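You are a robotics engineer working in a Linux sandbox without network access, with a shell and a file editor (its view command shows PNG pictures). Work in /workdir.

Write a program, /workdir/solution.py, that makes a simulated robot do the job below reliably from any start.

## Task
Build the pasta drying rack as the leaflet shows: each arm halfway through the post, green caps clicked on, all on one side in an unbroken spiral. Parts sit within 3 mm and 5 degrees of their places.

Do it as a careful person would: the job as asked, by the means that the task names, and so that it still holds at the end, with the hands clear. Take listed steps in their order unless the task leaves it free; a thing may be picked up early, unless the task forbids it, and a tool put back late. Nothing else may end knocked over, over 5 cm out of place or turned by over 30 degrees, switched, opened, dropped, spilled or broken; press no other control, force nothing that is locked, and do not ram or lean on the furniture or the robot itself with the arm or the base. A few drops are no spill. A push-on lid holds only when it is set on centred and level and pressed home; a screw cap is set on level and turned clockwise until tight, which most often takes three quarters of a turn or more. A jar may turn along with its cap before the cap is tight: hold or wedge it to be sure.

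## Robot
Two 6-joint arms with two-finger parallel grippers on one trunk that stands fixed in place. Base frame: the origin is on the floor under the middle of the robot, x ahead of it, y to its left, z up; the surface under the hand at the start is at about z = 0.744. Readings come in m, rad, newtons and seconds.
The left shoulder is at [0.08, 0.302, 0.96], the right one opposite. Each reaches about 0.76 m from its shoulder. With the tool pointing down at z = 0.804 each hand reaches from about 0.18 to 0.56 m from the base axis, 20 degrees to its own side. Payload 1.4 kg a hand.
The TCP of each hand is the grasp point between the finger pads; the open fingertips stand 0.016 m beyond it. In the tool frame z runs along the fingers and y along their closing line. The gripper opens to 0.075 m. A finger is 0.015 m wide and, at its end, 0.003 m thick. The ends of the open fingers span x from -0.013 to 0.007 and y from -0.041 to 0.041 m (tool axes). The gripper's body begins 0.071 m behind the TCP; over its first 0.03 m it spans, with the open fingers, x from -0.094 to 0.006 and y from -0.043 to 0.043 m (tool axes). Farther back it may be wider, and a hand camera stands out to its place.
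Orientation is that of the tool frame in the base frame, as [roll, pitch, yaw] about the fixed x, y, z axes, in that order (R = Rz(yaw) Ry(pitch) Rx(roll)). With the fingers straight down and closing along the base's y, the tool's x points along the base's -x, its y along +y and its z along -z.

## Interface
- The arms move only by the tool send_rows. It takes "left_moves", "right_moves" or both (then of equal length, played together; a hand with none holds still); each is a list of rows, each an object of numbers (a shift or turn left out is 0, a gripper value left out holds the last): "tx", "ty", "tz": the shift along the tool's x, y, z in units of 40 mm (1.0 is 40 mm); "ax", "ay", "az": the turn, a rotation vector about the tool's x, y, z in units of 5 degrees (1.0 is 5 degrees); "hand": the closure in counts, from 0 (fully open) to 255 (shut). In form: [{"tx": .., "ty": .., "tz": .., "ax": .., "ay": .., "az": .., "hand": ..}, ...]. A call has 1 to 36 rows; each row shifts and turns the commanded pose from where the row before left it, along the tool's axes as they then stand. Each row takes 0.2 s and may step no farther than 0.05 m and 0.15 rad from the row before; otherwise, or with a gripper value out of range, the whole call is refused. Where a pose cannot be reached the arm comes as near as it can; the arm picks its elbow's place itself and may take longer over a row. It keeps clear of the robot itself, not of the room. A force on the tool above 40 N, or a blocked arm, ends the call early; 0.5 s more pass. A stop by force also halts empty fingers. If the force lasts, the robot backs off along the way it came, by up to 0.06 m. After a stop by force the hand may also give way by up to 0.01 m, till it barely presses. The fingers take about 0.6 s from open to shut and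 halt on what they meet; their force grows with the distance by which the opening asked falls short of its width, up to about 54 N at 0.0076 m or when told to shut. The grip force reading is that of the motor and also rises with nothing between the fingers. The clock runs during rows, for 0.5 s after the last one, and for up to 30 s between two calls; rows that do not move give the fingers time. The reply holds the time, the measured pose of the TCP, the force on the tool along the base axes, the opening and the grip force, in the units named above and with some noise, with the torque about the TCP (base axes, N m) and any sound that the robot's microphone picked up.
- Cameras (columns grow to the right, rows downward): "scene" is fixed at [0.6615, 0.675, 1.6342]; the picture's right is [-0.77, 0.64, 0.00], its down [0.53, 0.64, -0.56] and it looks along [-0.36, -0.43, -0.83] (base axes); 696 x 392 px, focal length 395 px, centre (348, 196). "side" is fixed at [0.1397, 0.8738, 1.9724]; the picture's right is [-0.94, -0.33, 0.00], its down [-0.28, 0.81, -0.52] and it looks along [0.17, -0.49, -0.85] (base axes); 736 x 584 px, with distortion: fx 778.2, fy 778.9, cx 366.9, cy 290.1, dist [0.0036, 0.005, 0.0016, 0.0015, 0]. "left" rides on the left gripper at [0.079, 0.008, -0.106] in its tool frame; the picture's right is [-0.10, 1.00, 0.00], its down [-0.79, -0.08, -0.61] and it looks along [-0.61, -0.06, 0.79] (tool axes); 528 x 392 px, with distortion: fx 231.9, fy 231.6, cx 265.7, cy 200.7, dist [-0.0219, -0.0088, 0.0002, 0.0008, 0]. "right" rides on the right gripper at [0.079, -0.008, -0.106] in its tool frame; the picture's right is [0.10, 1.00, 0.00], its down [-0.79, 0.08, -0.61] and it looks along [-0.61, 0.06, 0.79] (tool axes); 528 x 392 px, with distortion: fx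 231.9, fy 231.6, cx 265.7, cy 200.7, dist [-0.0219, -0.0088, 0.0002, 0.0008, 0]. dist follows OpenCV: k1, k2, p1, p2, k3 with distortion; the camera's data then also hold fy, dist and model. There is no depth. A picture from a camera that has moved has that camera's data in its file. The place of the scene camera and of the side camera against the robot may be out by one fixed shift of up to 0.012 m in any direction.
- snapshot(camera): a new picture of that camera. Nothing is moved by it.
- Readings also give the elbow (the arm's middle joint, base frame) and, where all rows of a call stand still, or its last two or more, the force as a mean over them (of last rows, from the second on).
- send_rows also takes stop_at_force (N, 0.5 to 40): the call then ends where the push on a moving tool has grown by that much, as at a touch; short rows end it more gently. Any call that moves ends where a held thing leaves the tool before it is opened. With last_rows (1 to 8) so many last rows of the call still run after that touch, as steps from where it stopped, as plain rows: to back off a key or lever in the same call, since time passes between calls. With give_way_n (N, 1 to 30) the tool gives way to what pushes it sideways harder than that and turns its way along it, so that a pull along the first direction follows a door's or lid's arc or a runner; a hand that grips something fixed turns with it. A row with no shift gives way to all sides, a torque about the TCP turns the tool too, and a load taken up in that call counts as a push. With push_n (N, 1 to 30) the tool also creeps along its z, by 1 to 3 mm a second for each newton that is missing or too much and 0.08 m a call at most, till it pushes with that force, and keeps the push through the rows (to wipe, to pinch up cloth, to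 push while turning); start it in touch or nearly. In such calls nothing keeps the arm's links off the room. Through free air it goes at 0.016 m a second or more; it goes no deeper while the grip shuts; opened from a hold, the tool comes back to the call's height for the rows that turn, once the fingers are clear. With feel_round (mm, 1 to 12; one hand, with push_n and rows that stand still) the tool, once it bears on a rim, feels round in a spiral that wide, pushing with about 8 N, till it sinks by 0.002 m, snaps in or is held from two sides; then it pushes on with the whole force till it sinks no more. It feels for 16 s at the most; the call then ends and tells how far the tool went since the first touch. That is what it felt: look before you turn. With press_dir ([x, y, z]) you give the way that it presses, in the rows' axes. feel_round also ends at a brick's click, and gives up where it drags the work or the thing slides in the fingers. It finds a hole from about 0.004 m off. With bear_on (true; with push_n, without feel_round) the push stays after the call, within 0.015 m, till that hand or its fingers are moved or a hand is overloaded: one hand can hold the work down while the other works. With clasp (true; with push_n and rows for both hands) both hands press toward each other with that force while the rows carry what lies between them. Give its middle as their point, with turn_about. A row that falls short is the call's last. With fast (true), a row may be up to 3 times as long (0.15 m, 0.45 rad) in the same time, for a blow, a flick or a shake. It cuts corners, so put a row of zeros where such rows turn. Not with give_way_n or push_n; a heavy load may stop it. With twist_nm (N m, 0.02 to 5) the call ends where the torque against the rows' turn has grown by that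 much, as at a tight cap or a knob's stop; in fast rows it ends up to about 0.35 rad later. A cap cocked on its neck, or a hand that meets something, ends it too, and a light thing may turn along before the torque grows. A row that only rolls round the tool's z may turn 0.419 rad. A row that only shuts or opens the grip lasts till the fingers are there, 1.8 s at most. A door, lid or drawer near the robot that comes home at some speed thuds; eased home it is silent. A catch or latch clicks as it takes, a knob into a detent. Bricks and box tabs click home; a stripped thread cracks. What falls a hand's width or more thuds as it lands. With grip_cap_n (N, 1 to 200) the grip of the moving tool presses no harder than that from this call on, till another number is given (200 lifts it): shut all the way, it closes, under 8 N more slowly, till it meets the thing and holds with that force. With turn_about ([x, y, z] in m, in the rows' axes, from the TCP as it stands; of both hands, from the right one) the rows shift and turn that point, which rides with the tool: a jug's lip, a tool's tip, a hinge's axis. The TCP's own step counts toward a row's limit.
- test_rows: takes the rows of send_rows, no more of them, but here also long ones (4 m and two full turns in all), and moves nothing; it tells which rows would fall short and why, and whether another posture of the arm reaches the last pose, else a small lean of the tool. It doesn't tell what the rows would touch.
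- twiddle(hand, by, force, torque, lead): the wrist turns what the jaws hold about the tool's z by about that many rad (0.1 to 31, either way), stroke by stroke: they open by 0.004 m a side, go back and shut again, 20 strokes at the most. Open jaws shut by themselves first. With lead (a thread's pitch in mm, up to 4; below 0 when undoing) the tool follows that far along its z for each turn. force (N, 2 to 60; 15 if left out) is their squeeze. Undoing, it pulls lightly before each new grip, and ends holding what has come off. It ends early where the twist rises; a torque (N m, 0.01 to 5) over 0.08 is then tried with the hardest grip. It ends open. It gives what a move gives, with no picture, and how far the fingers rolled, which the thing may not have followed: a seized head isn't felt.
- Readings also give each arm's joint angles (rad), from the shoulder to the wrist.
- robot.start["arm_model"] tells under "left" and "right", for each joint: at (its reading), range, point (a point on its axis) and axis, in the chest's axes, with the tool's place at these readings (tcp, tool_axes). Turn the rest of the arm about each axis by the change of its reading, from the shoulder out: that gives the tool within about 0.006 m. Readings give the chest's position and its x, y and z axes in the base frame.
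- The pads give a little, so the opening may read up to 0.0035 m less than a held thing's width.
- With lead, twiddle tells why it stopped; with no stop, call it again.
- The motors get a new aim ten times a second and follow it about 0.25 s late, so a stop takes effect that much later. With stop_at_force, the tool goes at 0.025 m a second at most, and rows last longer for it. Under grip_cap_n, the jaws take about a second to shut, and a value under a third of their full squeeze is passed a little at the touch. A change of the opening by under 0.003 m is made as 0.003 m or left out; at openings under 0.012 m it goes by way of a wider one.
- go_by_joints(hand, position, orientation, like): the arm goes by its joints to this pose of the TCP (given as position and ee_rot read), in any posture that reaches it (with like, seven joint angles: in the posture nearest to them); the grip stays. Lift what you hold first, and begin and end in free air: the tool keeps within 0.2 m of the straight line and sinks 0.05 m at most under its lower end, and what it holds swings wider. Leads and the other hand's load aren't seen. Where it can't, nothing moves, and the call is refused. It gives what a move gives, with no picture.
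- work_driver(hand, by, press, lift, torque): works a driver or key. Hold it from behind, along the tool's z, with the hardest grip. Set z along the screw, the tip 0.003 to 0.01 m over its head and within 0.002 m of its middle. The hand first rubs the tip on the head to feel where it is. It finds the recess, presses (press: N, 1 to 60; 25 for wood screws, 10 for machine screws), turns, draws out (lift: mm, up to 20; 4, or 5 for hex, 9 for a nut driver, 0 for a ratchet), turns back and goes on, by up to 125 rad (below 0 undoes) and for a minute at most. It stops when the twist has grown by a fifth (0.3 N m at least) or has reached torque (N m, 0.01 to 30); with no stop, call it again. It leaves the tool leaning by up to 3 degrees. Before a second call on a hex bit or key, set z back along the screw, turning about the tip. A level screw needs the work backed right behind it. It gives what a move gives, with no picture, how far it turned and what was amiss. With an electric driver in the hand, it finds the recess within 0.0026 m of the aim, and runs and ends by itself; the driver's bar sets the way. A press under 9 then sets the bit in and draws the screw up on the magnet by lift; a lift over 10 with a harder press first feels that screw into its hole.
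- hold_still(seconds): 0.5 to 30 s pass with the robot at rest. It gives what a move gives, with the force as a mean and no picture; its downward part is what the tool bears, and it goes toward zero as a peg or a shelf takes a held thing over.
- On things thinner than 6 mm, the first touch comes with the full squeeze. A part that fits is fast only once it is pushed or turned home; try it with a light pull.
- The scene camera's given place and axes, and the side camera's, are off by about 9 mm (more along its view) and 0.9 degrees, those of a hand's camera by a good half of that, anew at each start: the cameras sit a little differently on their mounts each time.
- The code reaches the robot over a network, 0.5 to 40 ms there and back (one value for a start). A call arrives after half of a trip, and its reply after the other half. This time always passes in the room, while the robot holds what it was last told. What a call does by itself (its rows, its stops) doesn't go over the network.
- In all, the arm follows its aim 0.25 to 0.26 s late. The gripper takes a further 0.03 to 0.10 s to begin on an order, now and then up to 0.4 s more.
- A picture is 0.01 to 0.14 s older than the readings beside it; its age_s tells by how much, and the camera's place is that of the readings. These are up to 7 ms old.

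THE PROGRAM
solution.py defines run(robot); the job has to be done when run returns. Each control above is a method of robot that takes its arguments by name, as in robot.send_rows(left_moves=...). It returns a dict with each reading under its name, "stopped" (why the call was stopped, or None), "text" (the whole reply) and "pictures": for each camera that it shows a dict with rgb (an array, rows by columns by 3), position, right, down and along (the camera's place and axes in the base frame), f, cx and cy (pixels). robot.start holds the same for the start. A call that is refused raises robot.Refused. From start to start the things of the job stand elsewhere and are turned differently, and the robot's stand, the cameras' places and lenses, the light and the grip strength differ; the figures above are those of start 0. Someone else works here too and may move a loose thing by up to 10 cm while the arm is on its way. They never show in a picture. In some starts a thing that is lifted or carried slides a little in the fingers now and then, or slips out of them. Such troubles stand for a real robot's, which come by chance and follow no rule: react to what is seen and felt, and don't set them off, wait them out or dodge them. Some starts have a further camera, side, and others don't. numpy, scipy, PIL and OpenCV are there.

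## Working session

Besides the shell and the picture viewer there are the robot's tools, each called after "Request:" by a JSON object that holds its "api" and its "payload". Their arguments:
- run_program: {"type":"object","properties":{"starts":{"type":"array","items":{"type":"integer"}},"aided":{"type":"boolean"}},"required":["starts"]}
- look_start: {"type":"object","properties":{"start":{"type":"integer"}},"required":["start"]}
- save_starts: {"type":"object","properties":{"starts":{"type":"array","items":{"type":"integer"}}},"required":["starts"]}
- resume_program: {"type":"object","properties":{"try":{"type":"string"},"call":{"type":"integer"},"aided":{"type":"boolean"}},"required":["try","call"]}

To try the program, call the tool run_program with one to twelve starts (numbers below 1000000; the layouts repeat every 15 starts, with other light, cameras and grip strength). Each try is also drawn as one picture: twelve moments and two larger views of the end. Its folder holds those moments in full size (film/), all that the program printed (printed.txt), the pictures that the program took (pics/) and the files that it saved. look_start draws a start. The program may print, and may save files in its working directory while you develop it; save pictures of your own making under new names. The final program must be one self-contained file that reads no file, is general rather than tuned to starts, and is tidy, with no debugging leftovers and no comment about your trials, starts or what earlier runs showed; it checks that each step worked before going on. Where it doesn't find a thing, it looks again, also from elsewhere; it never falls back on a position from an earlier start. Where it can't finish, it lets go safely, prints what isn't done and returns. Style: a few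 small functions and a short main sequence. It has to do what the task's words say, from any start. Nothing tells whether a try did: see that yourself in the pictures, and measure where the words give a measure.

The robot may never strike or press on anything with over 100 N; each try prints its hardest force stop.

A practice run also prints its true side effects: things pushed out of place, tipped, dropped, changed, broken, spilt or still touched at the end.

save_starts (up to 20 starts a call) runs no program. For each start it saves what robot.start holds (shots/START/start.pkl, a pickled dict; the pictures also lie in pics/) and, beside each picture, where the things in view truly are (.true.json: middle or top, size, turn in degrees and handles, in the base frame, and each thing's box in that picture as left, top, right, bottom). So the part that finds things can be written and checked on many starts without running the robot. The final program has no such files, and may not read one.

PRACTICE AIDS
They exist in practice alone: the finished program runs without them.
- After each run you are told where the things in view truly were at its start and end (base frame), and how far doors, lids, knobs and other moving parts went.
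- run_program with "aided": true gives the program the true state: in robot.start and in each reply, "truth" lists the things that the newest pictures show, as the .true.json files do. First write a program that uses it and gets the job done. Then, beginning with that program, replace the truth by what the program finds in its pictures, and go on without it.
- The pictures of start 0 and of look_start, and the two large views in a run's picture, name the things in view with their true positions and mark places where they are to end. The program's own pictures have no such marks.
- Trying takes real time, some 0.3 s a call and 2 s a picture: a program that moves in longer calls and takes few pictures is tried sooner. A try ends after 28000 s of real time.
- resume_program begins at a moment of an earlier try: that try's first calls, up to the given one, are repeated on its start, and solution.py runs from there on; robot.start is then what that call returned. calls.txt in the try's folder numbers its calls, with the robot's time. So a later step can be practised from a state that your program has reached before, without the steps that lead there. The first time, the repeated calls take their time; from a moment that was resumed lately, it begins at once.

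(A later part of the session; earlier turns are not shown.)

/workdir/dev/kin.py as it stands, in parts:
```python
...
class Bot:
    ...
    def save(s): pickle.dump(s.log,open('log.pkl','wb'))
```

Request:
{"api": "run_program", "payload": {"starts": [142505,165000,166505,168006,169514,171008,172510,174012,175513,177003,178502,180004]}}

```text
start 142505: the program ran to its end; ended at 1549 s after 1165 calls; force stops 0; side effects: none; picture: runs/057_start142505/film.png
truly, at the start (base frame, m): drying rack base middle [0.515, 0.052, 0.75], turned 15.0 degrees; drying rack post middle [0.4, 0.277, 0.765], turned -93.0 degrees; drying rack arm middle [0.502, -0.189, 0.752], turned -96.0 degrees; drying rack arm middle [0.498, -0.234, 0.752], turned -96.0 degrees; drying rack arm middle [0.493, -0.278, 0.752], turned -96.0 degrees; drying rack arm middle [0.489, -0.323, 0.752], turned -96.0 degrees; drying rack arm middle [0.485, -0.367, 0.752], turned -96.0 degrees; drying rack arm middle [0.48, -0.412, 0.752], turned -96.0 degrees; arm end cap middle [0.532, 0.399, 0.743], turned 80.0 degrees; arm end cap middle [0.676, 0.334, 0.743], turned -147.0 degrees; arm end cap middle [0.636, 0.433, 0.743], turned -166.0 degrees; arm end cap middle [0.718, 0.259, 0.743], turned 112.0 degrees; arm end cap middle [0.466, 0.481, 0.743], turned -112.0 degrees; arm end cap middle [0.405, 0.393, 0.743], turned 169.0 degrees; post rest middle [0.409, 0.276, 0.749], turned -93.0 degrees; dowel rest middle [0.495, -0.301, 0.742], turned -96.0 degrees
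truly, at the end (base frame, m): drying rack base middle [0.509, 0.045, 0.75], turned -111.0 degrees; drying rack post middle [0.509, 0.045, 0.889], turned 160.0 degrees; drying rack arm middle [0.504, 0.045, 0.889], turned -93.0 degrees; drying rack arm middle [0.506, 0.043, 0.913], turned -65.0 degrees; drying rack arm middle [0.507, 0.042, 0.937], turned -36.0 degrees; drying rack arm middle [0.509, 0.041, 0.961], turned -5.0 degrees; drying rack arm middle [0.511, 0.04, 0.985], turned 26.0 degrees; drying rack arm middle [0.512, 0.042, 1.009], turned -126.0 degrees; arm end cap middle [0.638, 0.039, 0.889], turned 87.0 degrees; arm end cap middle [0.405, 0.121, 1.009], turned -126.0 degrees; arm end cap middle [0.626, 0.1, 0.913], turned 115.0 degrees; arm end cap middle [0.453, 0.16, 0.985], turned -154.0 degrees; arm end cap middle [0.586, 0.149, 0.937], turned 144.0 degrees; arm end cap middle [0.521, 0.173, 0.961], turned 175.0 degrees; post rest middle [0.409, 0.276, 0.749], turned -93.0 degrees; dowel rest middle [0.496, -0.299, 0.742], turned -96.0 degrees
Setback at mount arm 5: arm 5 slipped out of the right hand.
The rack is built.

start 165000: the program ran to its end; ended at 1358 s after 1007 calls; force stops 0; side effects: none; picture: runs/057_start165000/film.png
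truly, at the start (base frame, m): drying rack base middle [0.398, 0.026, 0.754], turned -17.0 degrees; drying rack post middle [0.401, 0.193, 0.769], turned -95.0 degrees; drying rack arm middle [0.364, -0.21, 0.756], turned -76.0 degrees; drying rack arm middle [0.374, -0.254, 0.756], turned -76.0 degrees; drying rack arm middle [0.385, -0.297, 0.756], turned -76.0 degrees; drying rack arm middle [0.396, -0.341, 0.756], turned -76.0 degrees; drying rack arm middle [0.406, -0.384, 0.756], turned -76.0 degrees; drying rack arm middle [0.417, -0.428, 0.756], turned -76.0 degrees; arm end cap middle [0.405, 0.265, 0.747], turned -100.0 degrees; arm end cap middle [0.309, 0.394, 0.747], turned -92.0 degrees; arm end cap middle [0.519, 0.379, 0.747], turned 78.0 degrees; arm end cap middle [0.423, 0.31, 0.747], turned -40.0 degrees; arm end cap middle [0.479, 0.263, 0.747], turned -110.0 degrees; arm end cap middle [0.555, 0.103, 0.747], turned 35.0 degrees; post rest middle [0.411, 0.192, 0.752], turned -95.0 degrees; dowel rest middle [0.394, -0.318, 0.746], turned -76.0 degrees
truly, at the end (base frame, m): drying rack base middle [0.431, 0.012, 0.754], turned -112.0 degrees; drying rack post middle [0.431, 0.012, 0.892], turned 160.0 degrees; drying rack arm middle [0.427, 0.012, 0.893], turned -94.0 degrees; drying rack arm middle [0.431, 0.007, 0.965], turned -5.0 degrees; drying rack arm middle [0.433, 0.008, 0.989], turned 26.0 degrees; drying rack arm middle [0.435, 0.008, 1.013], turned 53.0 degrees; drying rack arm middle [0.428, 0.009, 0.941], turned -37.0 degrees; drying rack arm middle [0.427, 0.011, 0.917], turned -67.0 degrees; arm end cap middle [0.329, 0.089, 1.013], turned 53.0 degrees; arm end cap middle [0.443, 0.14, 0.965], turned -5.0 degrees; arm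 end cap middle [0.509, 0.115, 0.941], turned 143.0 degrees; arm end cap middle [0.56, 0.004, 0.893], turned -94.0 degrees; arm end cap middle [0.55, 0.063, 0.917], turned -67.0 degrees; arm end cap middle [0.373, 0.127, 0.989], turned -154.0 degrees; dowel rest middle [0.394, -0.318, 0.746], turned -76.0 degrees; brass grinder nut middle [0.374, -0.575, 0.744], turned -95.0 degrees
The rack is built.

start 166505: the program ran to its end; ended at 1712 s after 1358 calls; force stops 0; side effects: none; picture: runs/057_start166505/film.png
truly, at the start (base frame, m): drying rack base middle [0.565, 0.002, 0.76], turned 15.0 degrees; drying rack post middle [0.45, 0.227, 0.775], turned -93.0 degrees; drying rack arm middle [0.553, -0.238, 0.762], turned -96.0 degrees; drying rack arm middle [0.548, -0.283, 0.762], turned -96.0 degrees; drying rack arm middle [0.544, -0.327, 0.762], turned -96.0 degrees; drying rack arm middle [0.539, -0.373, 0.762], turned -96.0 degrees; drying rack arm middle [0.535, -0.417, 0.762], turned -96.0 degrees; drying rack arm middle [0.531, -0.462, 0.762], turned -96.0 degrees; arm end cap middle [0.582, 0.349, 0.753], turned 80.0 degrees; arm end cap middle [0.727, 0.285, 0.753], turned -147.0 degrees; arm end cap middle [0.687, 0.384, 0.753], turned -166.0 degrees; arm end cap middle [0.768, 0.21, 0.753], turned 112.0 degrees; arm end cap middle [0.516, 0.432, 0.753], turned -112.0 degrees; arm end cap middle [0.455, 0.343, 0.753], turned 169.0 degrees; brass grinder nut middle [0.505, -0.591, 0.75], turned -90.0 degrees; white burr ring middle [0.426, -0.686, 0.751], turned -90.0 degrees
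truly, at the end (base frame, m): drying rack base middle [0.526, 0.004, 0.76], turned -111.0 degrees; drying rack post middle [0.526, 0.004, 0.898], turned 161.0 degrees; drying rack arm middle [0.524, 0.005, 0.899], turned -95.0 degrees; drying rack arm middle [0.524, 0.003, 0.923], turned -66.0 degrees; drying rack arm middle [0.524, 0.002, 0.947], turned -36.0 degrees; drying rack arm middle [0.526, 0.0, 0.971], turned -5.0 degrees; drying rack arm middle [0.528, 0.001, 0.995], turned 27.0 degrees; drying rack arm middle [0.529, 0.002, 1.019], turned 55.0 degrees; arm end cap middle [0.467, 0.119, 0.995], turned -153.0 degrees; arm end cap middle [0.538, 0.133, 0.971], turned 175.0 degrees; arm end cap middle [0.42, 0.079, 1.019], turned -125.0 degrees; arm end cap middle [0.645, 0.057, 0.923], turned 114.0 degrees; arm end cap middle [0.603, 0.109, 0.947], turned 144.0 degrees; arm end cap middle [0.657, -0.008, 0.899], turned 85.0 degrees; post rest middle [0.46, 0.226, 0.758], turned -93.0 degrees; dowel rest middle [0.546, -0.351, 0.752], turned -95.0 degrees
Setback at mount cap 2: cap 0 did not show where expected.
The rack is built.

start 168006: the program ran to its end; ended at 1524 s after 1170 calls; force stops 0; side effects: none; picture: runs/057_start168006/film.png
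truly, at the start (base frame, m): drying rack base middle [0.465, 0.083, 0.755], turned -172.0 degrees; drying rack post middle [0.424, 0.243, 0.77], turned -84.0 degrees; drying rack arm middle [0.434, -0.168, 0.757], turned -71.0 degrees; drying rack arm middle [0.449, -0.211, 0.757], turned -71.0 degrees; drying rack arm middle [0.463, -0.252, 0.757], turned -71.0 degrees; drying rack arm middle [0.478, -0.296, 0.757], turned -71.0 degrees; drying rack arm middle [0.492, -0.337, 0.757], turned -71.0 degrees; drying rack arm middle [0.507, -0.38, 0.757], turned -71.0 degrees; arm end cap middle [0.599, 0.126, 0.748], turned -176.0 degrees; arm end cap middle [0.298, 0.436, 0.748], turned 150.0 degrees; arm end cap middle [0.598, 0.309, 0.748], turned -11.0 degrees; arm end cap middle [0.456, 0.313, 0.748], turned 57.0 degrees; arm end cap middle [0.308, -0.012, 0.748], turned -134.0 degrees; arm end cap middle [0.395, 0.432, 0.748], turned -15.0 degrees; post rest middle [0.433, 0.244, 0.753], turned -84.0 degrees; dowel rest middle [0.474, -0.273, 0.747], turned -71.0 degrees
truly, at the end (base frame, m): drying rack base middle [0.476, 0.049, 0.755], turned 69.0 degrees; drying rack post middle [0.475, 0.049, 0.893], turned 160.0 degrees; drying rack arm middle [0.471, 0.049, 0.894], turned -93.0 degrees; drying rack arm middle [0.472, 0.047, 0.918], turned -66.0 degrees; drying rack arm middle [0.473, 0.046, 0.942], turned -36.0 degrees; drying rack arm middle [0.475, 0.045, 0.966], turned -5.0 degrees; drying rack arm middle [0.477, 0.045, 0.99], turned 25.0 degrees; drying rack arm middle [0.478, 0.047, 1.014], turned 54.0 degrees; arm end cap middle [0.371, 0.125, 1.014], turned -126.0 degrees; arm end cap middle [0.486, 0.178, 0.966], turned 175.0 degrees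; arm end cap middle [0.604, 0.043, 0.894], turned -93.0 degrees; arm end cap middle [0.594, 0.102, 0.918], turned 114.0 degrees; arm end cap middle [0.552, 0.154, 0.942], turned -36.0 degrees; arm end cap middle [0.421, 0.165, 0.99], turned 25.0 degrees; post rest middle [0.433, 0.243, 0.753], turned -84.0 degrees; dowel rest middle [0.474, -0.273, 0.747], turned -71.0 degrees
The rack is built.

start 169514: the program ran to its end; ended at 1488 s after 1138 calls; force stops 0; side effects: none; picture: runs/057_start169514/film.png
truly, at the start (base frame, m): drying rack base middle [0.558, 0.009, 0.767], turned -94.0 degrees; drying rack post middle [0.501, 0.203, 0.782], turned -76.0 degrees; drying rack arm middle [0.54, -0.252, 0.769], turned -113.0 degrees; drying rack arm middle [0.523, -0.294, 0.769], turned -113.0 degrees; drying rack arm middle [0.505, -0.334, 0.769], turned -113.0 degrees; drying rack arm middle [0.488, -0.376, 0.769], turned -113.0 degrees; drying rack arm middle [0.47, -0.417, 0.769], turned -113.0 degrees; drying rack arm middle [0.453, -0.458, 0.769], turned -113.0 degrees; arm end cap middle [0.38, -0.06, 0.76], turned 8.0 degrees; arm end cap middle [0.479, 0.313, 0.76], turned 139.0 degrees; arm end cap middle [0.402, 0.112, 0.76], turned -133.0 degrees; arm end cap middle [0.658, 0.35, 0.76], turned -179.0 degrees; arm end cap middle [0.454, 0.41, 0.76], turned 47.0 degrees; arm end cap middle [0.594, 0.287, 0.76], turned 110.0 degrees; dowel rest middle [0.5, -0.357, 0.759], turned -113.0 degrees; post rest middle [0.511, 0.205, 0.765], turned -76.0 degrees
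truly, at the end (base frame, m): drying rack base middle [0.526, 0.013, 0.767], turned 157.0 degrees; drying rack post middle [0.527, 0.013, 0.905], turned 158.0 degrees; drying rack arm middle [0.522, 0.013, 0.906], turned -97.0 degrees; drying rack arm middle [0.524, 0.012, 0.93], turned -69.0 degrees; drying rack arm middle [0.524, 0.01, 0.954], turned -39.0 degrees; drying rack arm middle [0.526, 0.01, 0.978], turned -8.0 degrees; drying rack arm middle [0.529, 0.009, 1.002], turned 25.0 degrees; drying rack arm middle [0.529, 0.011, 1.026], turned 54.0 degrees; arm end cap middle [0.648, 0.061, 0.93], turned -69.0 degrees; arm end cap middle [0.473, 0.13, 1.002], turned -155.0 degrees; arm end cap middle [0.545, 0.142, 0.978], turned -8.0 degrees; arm end cap middle [0.655, -0.003, 0.906], turned 83.0 degrees; arm end cap middle [0.608, 0.114, 0.954], turned -39.0 degrees; arm end cap middle [0.421, 0.089, 1.026], turned -126.0 degrees; dowel rest middle [0.501, -0.357, 0.759], turned -113.0 degrees; post rest middle [0.511, 0.204, 0.765], turned -77.0 degrees
The rack is built.

start 171008: the program ran to its end; ended at 1592 s after 1224 calls; force stops 0; side effects: none; picture: runs/057_start171008/film.png
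truly, at the start (base frame, m): drying rack base middle [0.569, 0.054, 0.755], turned 99.0 degrees; drying rack post middle [0.404, 0.237, 0.77], turned -96.0 degrees; drying rack arm middle [0.493, -0.169, 0.757], turned -98.0 degrees; drying rack arm middle [0.487, -0.213, 0.757], turned -98.0 degrees; drying rack arm middle [0.481, -0.257, 0.757], turned -98.0 degrees; drying rack arm middle [0.475, -0.303, 0.757], turned -98.0 degrees; drying rack arm middle [0.469, -0.346, 0.757], turned -98.0 degrees; drying rack arm middle [0.463, -0.391, 0.757], turned -98.0 degrees; arm end cap middle [0.351, 0.031, 0.748], turned 152.0 degrees; arm end cap middle [0.675, 0.295, 0.748], turned -127.0 degrees; arm end cap middle [0.386, 0.129, 0.748], turned 108.0 degrees; arm end cap middle [0.527, 0.359, 0.748], turned -62.0 degrees; arm end cap middle [0.643, 0.345, 0.748], turned -11.0 degrees; arm end cap middle [0.449, 0.444, 0.748], turned -38.0 degrees; post rest middle [0.413, 0.236, 0.754], turned -96.0 degrees; dowel rest middle [0.482, -0.281, 0.747], turned -98.0 degrees
truly, at the end (base frame, m): drying rack base middle [0.522, 0.031, 0.755], turned -23.0 degrees; drying rack post middle [0.521, 0.031, 0.894], turned 157.0 degrees; drying rack arm middle [0.519, 0.032, 0.895], turned -98.0 degrees; drying rack arm middle [0.518, 0.03, 0.919], turned -70.0 degrees; drying rack arm middle [0.519, 0.029, 0.943], turned -40.0 degrees; drying rack arm middle [0.52, 0.028, 0.967], turned -8.0 degrees; drying rack arm middle [0.523, 0.027, 0.991], turned 23.0 degrees; drying rack arm middle [0.523, 0.03, 1.015], turned 54.0 degrees; arm end cap middle [0.65, 0.014, 0.895], turned 82.0 degrees; arm end cap middle [0.539, 0.16, 0.967], turned 171.0 degrees; arm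 end cap middle [0.604, 0.131, 0.943], turned 140.0 degrees; arm end cap middle [0.416, 0.108, 1.015], turned 54.0 degrees; arm end cap middle [0.47, 0.149, 0.991], turned 23.0 degrees; arm end cap middle [0.643, 0.076, 0.919], turned -70.0 degrees; post rest middle [0.413, 0.236, 0.754], turned -96.0 degrees; dowel rest middle [0.483, -0.28, 0.747], turned -98.0 degrees
Setback at mount cap 3: cap 5 did not show where expected.
The rack is built.

start 172510: the program ran to its end; ended at 1407 s after 1042 calls; force stops 0; side effects: none; picture: runs/057_start172510/film.png
truly, at the start (base frame, m): drying rack base middle [0.493, -0.021, 0.763], turned -91.0 degrees; drying rack post middle [0.468, 0.266, 0.778], turned -76.0 degrees; drying rack arm middle [0.386, -0.198, 0.765], turned -77.0 degrees; drying rack arm middle [0.396, -0.242, 0.765], turned -77.0 degrees; drying rack arm middle [0.406, -0.285, 0.765], turned -77.0 degrees; drying rack arm middle [0.416, -0.33, 0.765], turned -77.0 degrees; drying rack arm middle [0.426, -0.373, 0.765], turned -77.0 degrees; drying rack arm middle [0.436, -0.417, 0.765], turned -77.0 degrees; arm end cap middle [0.652, 0.273, 0.756], turned -155.0 degrees; arm end cap middle [0.482, 0.384, 0.756], turned -31.0 degrees; arm end cap middle [0.362, 0.113, 0.756], turned -152.0 degrees; arm end cap middle [0.302, 0.12, 0.756], turned 20.0 degrees; arm end cap middle [0.426, 0.146, 0.756], turned -21.0 degrees; arm end cap middle [0.504, 0.156, 0.756], turned -161.0 degrees; dowel rest middle [0.415, -0.307, 0.755], turned -77.0 degrees; post rest middle [0.478, 0.268, 0.761], turned -76.0 degrees
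truly, at the end (base frame, m): drying rack base middle [0.497, -0.016, 0.763], turned 158.0 degrees; drying rack post middle [0.497, -0.016, 0.901], turned 159.0 degrees; drying rack arm middle [0.494, -0.015, 0.902], turned -94.0 degrees; drying rack arm middle [0.499, -0.02, 0.998], turned 25.0 degrees; drying rack arm middle [0.495, -0.016, 0.926], turned -66.0 degrees; drying rack arm middle [0.495, -0.018, 0.95], turned -37.0 degrees; drying rack arm middle [0.501, -0.018, 1.022], turned 53.0 degrees; drying rack arm middle [0.497, -0.019, 0.974], turned -6.0 degrees; arm end cap middle [0.442, 0.101, 0.998], turned -155.0 degrees; arm end cap middle [0.627, -0.024, 0.902], turned -94.0 degrees; arm end cap middle [0.576, 0.088, 0.95], turned 143.0 degrees; arm end cap middle [0.51, 0.113, 0.974], turned 174.0 degrees; arm end cap middle [0.616, 0.038, 0.926], turned -66.0 degrees; arm end cap middle [0.395, 0.063, 1.022], turned -127.0 degrees; dowel rest middle [0.415, -0.307, 0.755], turned -77.0 degrees; brass grinder nut middle [0.398, -0.571, 0.753], turned -94.0 degrees
The rack is built.

start 174012: the program ran to its end; ended at 1561 s after 1201 calls; force stops 0; side effects: none; picture: runs/057_start174012/film.png
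truly, at the start (base frame, m): drying rack base middle [0.622, -0.093, 0.751], turned -112.0 degrees; drying rack post middle [0.567, 0.128, 0.766], turned -108.0 degrees; drying rack arm middle [0.581, -0.279, 0.753], turned -102.0 degrees; drying rack arm middle [0.572, -0.323, 0.753], turned -102.0 degrees; drying rack arm middle [0.563, -0.367, 0.753], turned -102.0 degrees; drying rack arm middle [0.554, -0.411, 0.753], turned -102.0 degrees; drying rack arm middle [0.545, -0.455, 0.753], turned -102.0 degrees; drying rack arm middle [0.535, -0.499, 0.753], turned -102.0 degrees; arm end cap middle [0.49, 0.267, 0.744], turned 59.0 degrees; arm end cap middle [0.715, 0.241, 0.744], turned -74.0 degrees; arm end cap middle [0.547, 0.253, 0.744], turned 156.0 degrees; arm end cap middle [0.411, -0.08, 0.744], turned 95.0 degrees; arm end cap middle [0.407, 0.238, 0.744], turned -174.0 degrees; arm end cap middle [0.446, -0.015, 0.744], turned 31.0 degrees; dowel rest middle [0.562, -0.39, 0.743], turned -102.0 degrees; brass grinder nut middle [0.545, -0.7, 0.742], turned -91.0 degrees
truly, at the end (base frame, m): drying rack base middle [0.483, -0.038, 0.751], turned 158.0 degrees; drying rack post middle [0.483, -0.038, 0.89], turned 158.0 degrees; drying rack arm middle [0.48, -0.038, 0.891], turned -96.0 degrees; drying rack arm middle [0.48, -0.04, 0.915], turned -66.0 degrees; drying rack arm middle [0.48, -0.042, 0.939], turned -39.0 degrees; drying rack arm middle [0.483, -0.043, 0.963], turned -7.0 degrees; drying rack arm middle [0.485, -0.042, 0.987], turned 24.0 degrees; drying rack arm middle [0.486, -0.04, 1.011], turned 51.0 degrees; arm end cap middle [0.43, 0.079, 0.987], turned -156.0 degrees; arm end cap middle [0.602, 0.014, 0.915], turned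 -66.0 degrees; arm end cap middle [0.612, -0.052, 0.891], turned 84.0 degrees; arm end cap middle [0.564, 0.062, 0.939], turned 141.0 degrees; arm end cap middle [0.499, 0.089, 0.963], turned 173.0 degrees; arm end cap middle [0.382, 0.044, 1.011], turned 51.0 degrees; dowel rest middle [0.562, -0.389, 0.743], turned -102.0 degrees
The rack is built.

start 175513: the program ran to its end; ended at 2098 s after 1589 calls; force stops 0; side effects: none; picture: runs/057_start175513/film.png
truly, at the start (base frame, m): drying rack base middle [0.472, 0.044, 0.76], turned 9.0 degrees; drying rack post middle [0.597, 0.185, 0.775], turned -129.0 degrees; drying rack arm middle [0.337, -0.116, 0.762], turned -119.0 degrees; drying rack arm middle [0.315, -0.155, 0.762], turned -119.0 degrees; drying rack arm middle [0.294, -0.194, 0.762], turned -119.0 degrees; drying rack arm middle [0.272, -0.234, 0.762], turned -119.0 degrees; drying rack arm middle [0.25, -0.272, 0.762], turned -119.0 degrees; drying rack arm middle [0.228, -0.312, 0.762], turned -119.0 degrees; arm end cap middle [0.613, 0.311, 0.753], turned -144.0 degrees; arm end cap middle [0.761, 0.175, 0.753], turned -129.0 degrees; arm end cap middle [0.761, 0.104, 0.753], turned -31.0 degrees; arm end cap middle [0.646, 0.272, 0.753], turned -68.0 degrees; arm end cap middle [0.633, -0.042, 0.753], turned -137.0 degrees; arm end cap middle [0.628, 0.456, 0.753], turned 176.0 degrees; dowel rest middle [0.286, -0.216, 0.752], turned -119.0 degrees; pale grinder body middle [0.148, -0.525, 0.787], turned -131.0 degrees
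truly, at the end (base frame, m): drying rack base middle [0.477, 0.049, 0.76], turned -21.0 degrees; drying rack post middle [0.477, 0.049, 0.899], turned 160.0 degrees; drying rack arm middle [0.475, 0.048, 0.923], turned -66.0 degrees; drying rack arm middle [0.474, 0.049, 0.899], turned -95.0 degrees; drying rack arm middle [0.474, 0.045, 0.947], turned -36.0 degrees; drying rack arm middle [0.477, 0.045, 0.971], turned -7.0 degrees; drying rack arm middle [0.479, 0.045, 0.995], turned 27.0 degrees; drying rack arm middle [0.48, 0.047, 1.019], turned 57.0 degrees; arm end cap middle [0.607, 0.037, 0.899], turned 85.0 degrees; arm end cap middle [0.596, 0.102, 0.923], turned -66.0 degrees; arm end cap middle [0.492, 0.177, 0.971], turned -7.0 degrees; arm end cap middle [0.419, 0.163, 0.995], turned 27.0 degrees; arm end cap middle [0.369, 0.12, 1.019], turned 57.0 degrees; arm end cap middle [0.553, 0.153, 0.947], turned 144.0 degrees; pale grinder body middle [0.148, -0.525, 0.787], turned -131.0 degrees; dowel rest middle [0.286, -0.217, 0.752], turned -119.0 degrees
Setback at mount arm 5: no way to take over arm 5.
Setback at mount cap 5: the right fingers did not get hold of arm 5.
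The rack is built.

start 177003: the program ran to its end; ended at 1550 s after 1201 calls; force stops 0; side effects: none; picture: runs/057_start177003/film.png
truly, at the start (base frame, m): drying rack base middle [0.588, 0.039, 0.763], turned -67.0 degrees; drying rack post middle [0.503, 0.268, 0.778], turned -104.0 degrees; drying rack arm middle [0.515, -0.176, 0.765], turned -94.0 degrees; drying rack arm middle [0.512, -0.221, 0.765], turned -94.0 degrees; drying rack arm middle [0.509, -0.265, 0.765], turned -94.0 degrees; drying rack arm middle [0.505, -0.31, 0.765], turned -94.0 degrees; drying rack arm middle [0.502, -0.354, 0.765], turned -94.0 degrees; drying rack arm middle [0.499, -0.399, 0.765], turned -94.0 degrees; arm end cap middle [0.601, 0.35, 0.756], turned -89.0 degrees; arm end cap middle [0.661, 0.364, 0.756], turned 138.0 degrees; arm end cap middle [0.409, 0.204, 0.756], turned 86.0 degrees; arm end cap middle [0.477, 0.447, 0.756], turned 28.0 degrees; arm end cap middle [0.547, 0.402, 0.756], turned -179.0 degrees; arm end cap middle [0.816, 0.336, 0.756], turned 152.0 degrees; white burr ring middle [0.39, -0.634, 0.754], turned -96.0 degrees; brass grinder nut middle [0.479, -0.548, 0.753], turned -96.0 degrees
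truly, at the end (base frame, m): drying rack base middle [0.523, 0.019, 0.763], turned -113.0 degrees; drying rack post middle [0.523, 0.019, 0.901], turned 158.0 degrees; drying rack arm middle [0.519, 0.019, 0.902], turned -98.0 degrees; drying rack arm middle [0.521, 0.018, 0.926], turned -69.0 degrees; drying rack arm middle [0.521, 0.016, 0.95], turned -40.0 degrees; drying rack arm middle [0.522, 0.015, 0.974], turned -8.0 degrees; drying rack arm middle [0.525, 0.014, 0.998], turned 24.0 degrees; drying rack arm middle [0.526, 0.017, 1.022], turned 53.0 degrees; arm end cap middle [0.419, 0.096, 1.022], turned -127.0 degrees; arm end cap middle [0.471, 0.136, 0.998], turned -156.0 degrees; arm end cap middle [0.541, 0.147, 0.974], turned 172.0 degrees; arm end cap middle [0.605, 0.119, 0.95], turned -40.0 degrees; arm end cap middle [0.645, 0.064, 0.926], turned 111.0 degrees; arm end cap middle [0.651, 0.001, 0.902], turned 82.0 degrees; dowel rest middle [0.511, -0.288, 0.755], turned -94.0 degrees; post rest middle [0.512, 0.265, 0.761], turned -105.0 degrees
The rack is built.

start 178502: the program ran to its end; ended at 1601 s after 1203 calls; force stops 0; side effects: none; picture: runs/057_start178502/film.png
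truly, at the start (base frame, m): drying rack base middle [0.47, -0.011, 0.751], turned 1.0 degrees; drying rack post middle [0.429, 0.196, 0.766], turned -86.0 degrees; drying rack arm middle [0.505, -0.178, 0.753], turned -81.0 degrees; drying rack arm middle [0.513, -0.222, 0.753], turned -81.0 degrees; drying rack arm middle [0.52, -0.266, 0.753], turned -81.0 degrees; drying rack arm middle [0.527, -0.311, 0.753], turned -81.0 degrees; drying rack arm middle [0.535, -0.355, 0.753], turned -81.0 degrees; drying rack arm middle [0.542, -0.399, 0.753], turned -81.0 degrees; arm end cap middle [0.361, 0.371, 0.744], turned -79.0 degrees; arm end cap middle [0.53, 0.271, 0.744], turned -48.0 degrees; arm end cap middle [0.33, 0.032, 0.744], turned -4.0 degrees; arm end cap middle [0.465, 0.273, 0.744], turned -153.0 degrees; arm end cap middle [0.501, 0.133, 0.744], turned 119.0 degrees; arm end cap middle [0.35, 0.125, 0.744], turned 39.0 degrees; post rest middle [0.438, 0.197, 0.75], turned -86.0 degrees; brass grinder nut middle [0.477, -0.593, 0.742], turned -86.0 degrees
truly, at the end (base frame, m): drying rack base middle [0.475, -0.016, 0.751], turned -112.0 degrees; drying rack post middle [0.475, -0.016, 0.89], turned 159.0 degrees; drying rack arm middle [0.47, -0.016, 0.891], turned -94.0 degrees; drying rack arm middle [0.472, -0.018, 0.915], turned -66.0 degrees; drying rack arm middle [0.472, -0.019, 0.939], turned -38.0 degrees; drying rack arm middle [0.474, -0.02, 0.963], turned -7.0 degrees; drying rack arm middle [0.477, -0.02, 0.987], turned 25.0 degrees; drying rack arm middle [0.477, -0.018, 1.011], turned 52.0 degrees; arm end cap middle [0.554, 0.086, 0.939], turned -38.0 degrees; arm end cap middle [0.594, 0.036, 0.915], turned -66.0 degrees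; arm end cap middle [0.419, 0.1, 0.987], turned 25.0 degrees; arm end cap middle [0.603, -0.025, 0.891], turned -94.0 degrees; arm end cap middle [0.372, 0.064, 1.011], turned -128.0 degrees; arm end cap middle [0.491, 0.112, 0.963], turned 173.0 degrees; post rest middle [0.438, 0.197, 0.75], turned -86.0 degrees; dowel rest middle [0.528, -0.288, 0.743], turned -81.0 degrees
Setback at mount cap 5: cap 3 did not show where expected.
The rack is built.

start 180004: the program ran to its end; ended at 1497 s after 1120 calls; force stops 0; side effects: none; picture: runs/057_start180004/film.png
truly, at the start (base frame, m): drying rack base middle [0.505, 0.083, 0.749], turned 93.0 degrees; drying rack post middle [0.451, 0.247, 0.764], turned -89.0 degrees; drying rack arm middle [0.431, -0.081, 0.751], turned -86.0 degrees; drying rack arm middle [0.434, -0.126, 0.751], turned -86.0 degrees; drying rack arm middle [0.438, -0.17, 0.751], turned -86.0 degrees; drying rack arm middle [0.441, -0.216, 0.751], turned -86.0 degrees; drying rack arm middle [0.444, -0.26, 0.751], turned -86.0 degrees; drying rack arm middle [0.448, -0.305, 0.751], turned -86.0 degrees; arm end cap middle [0.656, 0.317, 0.742], turned -142.0 degrees; arm end cap middle [0.717, 0.362, 0.742], turned -159.0 degrees; arm end cap middle [0.339, 0.102, 0.742], turned -164.0 degrees; arm end cap middle [0.291, 0.071, 0.742], turned -68.0 degrees; arm end cap middle [0.509, 0.365, 0.742], turned -96.0 degrees; arm end cap middle [0.337, 0.382, 0.742], turned 2.0 degrees; brass grinder nut middle [0.41, -0.535, 0.74], turned -92.0 degrees; white burr ring middle [0.327, -0.627, 0.74], turned -92.0 degrees
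truly, at the end (base frame, m): drying rack base middle [0.429, 0.079, 0.749], turned -22.0 degrees; drying rack post middle [0.43, 0.079, 0.888], turned 160.0 degrees; drying rack arm middle [0.426, 0.079, 0.888], turned -97.0 degrees; drying rack arm middle [0.427, 0.077, 0.912], turned -64.0 degrees; drying rack arm middle [0.427, 0.075, 0.936], turned -34.0 degrees; drying rack arm middle [0.43, 0.075, 0.96], turned -4.0 degrees; drying rack arm middle [0.432, 0.075, 0.984], turned 26.0 degrees; drying rack arm middle [0.433, 0.076, 1.008], turned 55.0 degrees; arm end cap middle [0.558, 0.064, 0.888], turned 83.0 degrees; arm end cap middle [0.546, 0.136, 0.912], turned 116.0 degrees; arm end cap middle [0.324, 0.152, 1.008], turned 55.0 degrees; arm end cap middle [0.374, 0.195, 0.984], turned 26.0 degrees; arm end cap middle [0.501, 0.186, 0.936], turned -34.0 degrees; arm end cap middle [0.44, 0.208, 0.96], turned -4.0 degrees; brass grinder nut middle [0.41, -0.535, 0.74], turned -92.0 degrees; post rest middle [0.461, 0.248, 0.748], turned -90.0 degrees
The rack is built.
```

```bash
cd /workdir && cmp solution.py tmp/final_057.py && echo same && wc solution.py && ls runs | tail -14 && ls runs/057_start175513 && ls dev && for d in runs/057_*; do echo "== $d"; tail -8 $d/printed.txt; done
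```

```text
same
  2766  16384 133949 solution.py
056_start142505
056_start144006
057_start142505
057_start165000
057_start166505
057_start168006
057_start169514
057_start171008
057_start172510
057_start174012
057_start175513
057_start177003
057_start178502
057_start180004
calls.txt
film
film.png
pics
printed.txt
solution.py
__pycache__
acc.py
all.sh
at.sh
build.py
cal.py
callof.py
calls.py
cfg.py
cfg_drop.py
cfg_flip.py
cfg_miss.py
cfg_rim.py
chk.py
dabs.py
e
ed.py
fitkin.py
geo.py
harness.py
kin.py
last.py
lay.py
lay2.py
lint.py
log.sh
mc.py
mock.py
moved.py
ov.py
pics.py
rep.sh
rep2.sh
sheet.py
sheet2.py
sheet3.py
slips.py
sol.py
t1.py
t10.py
t100.py
t101.py
t102.py
t11.py
t110.py
t111.py
t12.py
t120.py
t121.py
t122.py
t123.py
t124.py
t125.py
t13.py
t14.py
t15.py
t16.py
t17.py
t18.py
t19.py
t2.py
t20.py
t21.py
t22.py
t23.py
t24.py
t25.py
t26.py
t27.py
t3.py
t30.py
t31.py
t32.py
t33.py
t34.py
t35.py
t36.py
t37.py
t38.py
t39.py
t4.py
t40.py
t41.py
t41.sh
t42.py
t43.py
t5.py
t50.py
t51.py
t52.py
t53.py
t54.py
t55.py
t56.py
t57.py
t58.py
t59.py
t6.py
t60.py
t61.py
t62.py
t63.py
t64.py
t65.py
t66.py
t67.py
t7.py
t70.py
t71.py
t72.py
t73.py
t8.py
t9.py
t90.py
t91.py
t92.py
t93.py
t94.py
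view.py
zoom.py
== runs/057_start142505
Setback at mount arm 5: arm 5 slipped out of the right hand.
The rack is built.
== runs/057_start165000
The rack is built.
== runs/057_start166505
Setback at mount cap 2: cap 0 did not show where expected.
The rack is built.
== runs/057_start168006
The rack is built.
== runs/057_start169514
The rack is built.
== runs/057_start171008
Setback at mount cap 3: cap 5 did not show where expected.
The rack is built.
== runs/057_start172510
The rack is built.
== runs/057_start174012
The rack is built.
== runs/057_start175513
Setback at mount arm 5: no way to take over arm 5.
Setback at mount cap 5: the right fingers did not get hold of arm 5.
The rack is built.
== runs/057_start177003
The rack is built.
== runs/057_start178502
Setback at mount cap 5: cap 3 did not show where expected.
The rack is built.
== runs/057_start180004
The rack is built.
```

View /workdir/runs/057_start175513/film.png

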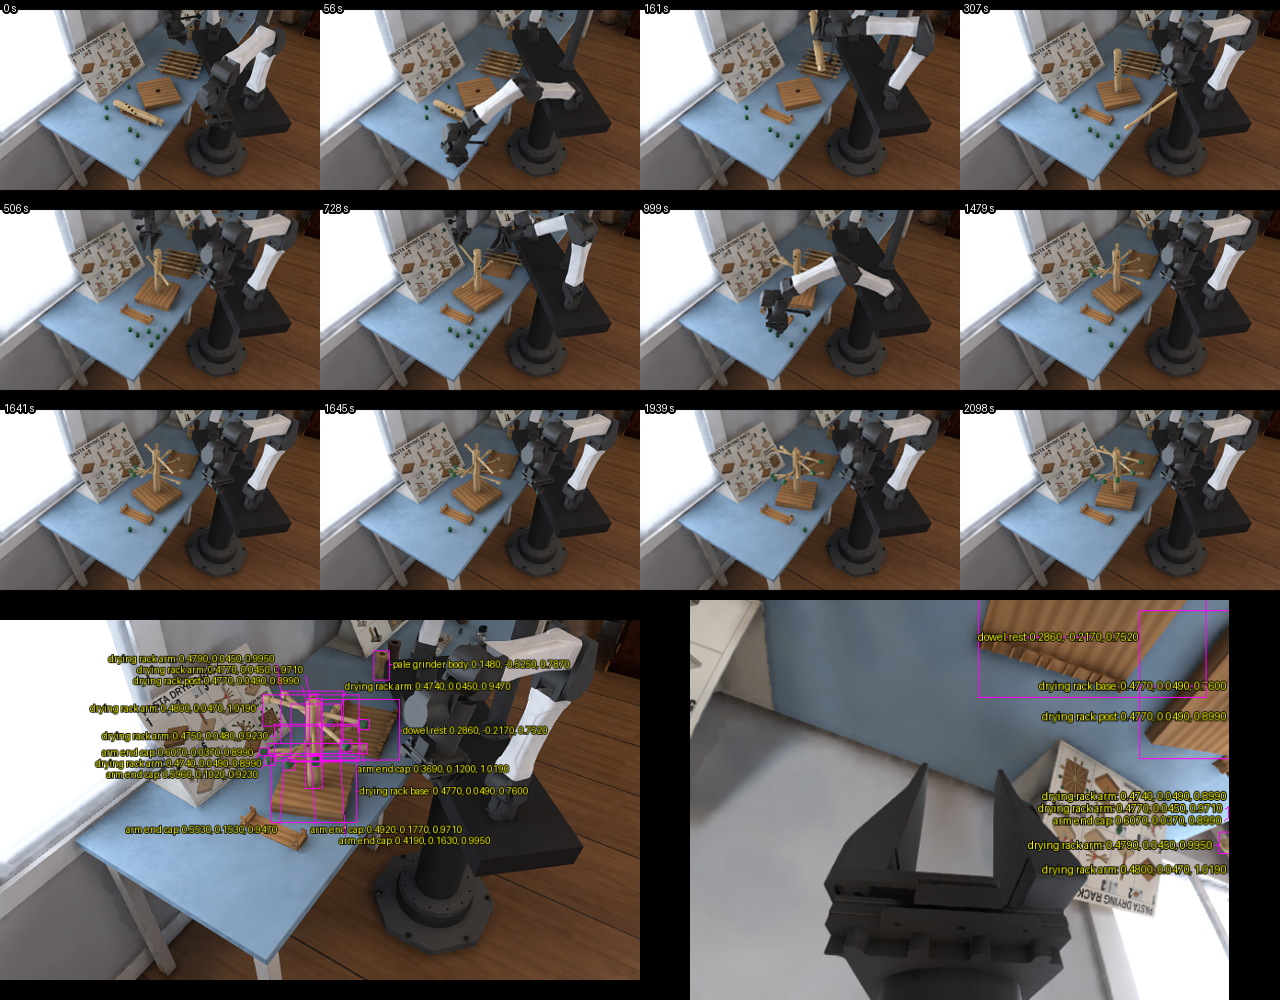

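```bash
cd /workdir && python3 -c "
from PIL import Image, ImageDraw
import glob
ds=[d for d in sorted(glob.glob('runs/057_*')) if '175513' not in d]
for k in range(3):
    sub=ds[4*k:4*k+4]
    S=Image.new('RGB',(1920,1080))
    for i,d in enumerate(sub):
        im=Image.open(d+'/film.png').convert('RGB').crop((0,620,640,980)).resize((960,540),Image.LANCZOS)
        ImageDraw.Draw(im).text((5,5),d,fill=(255,0,0))
        S.paste(im,((i%2)*960,(i//2)*540))
    S.save(f'tmp/end057_{k}.png')
"
```

```text
(no output)
```

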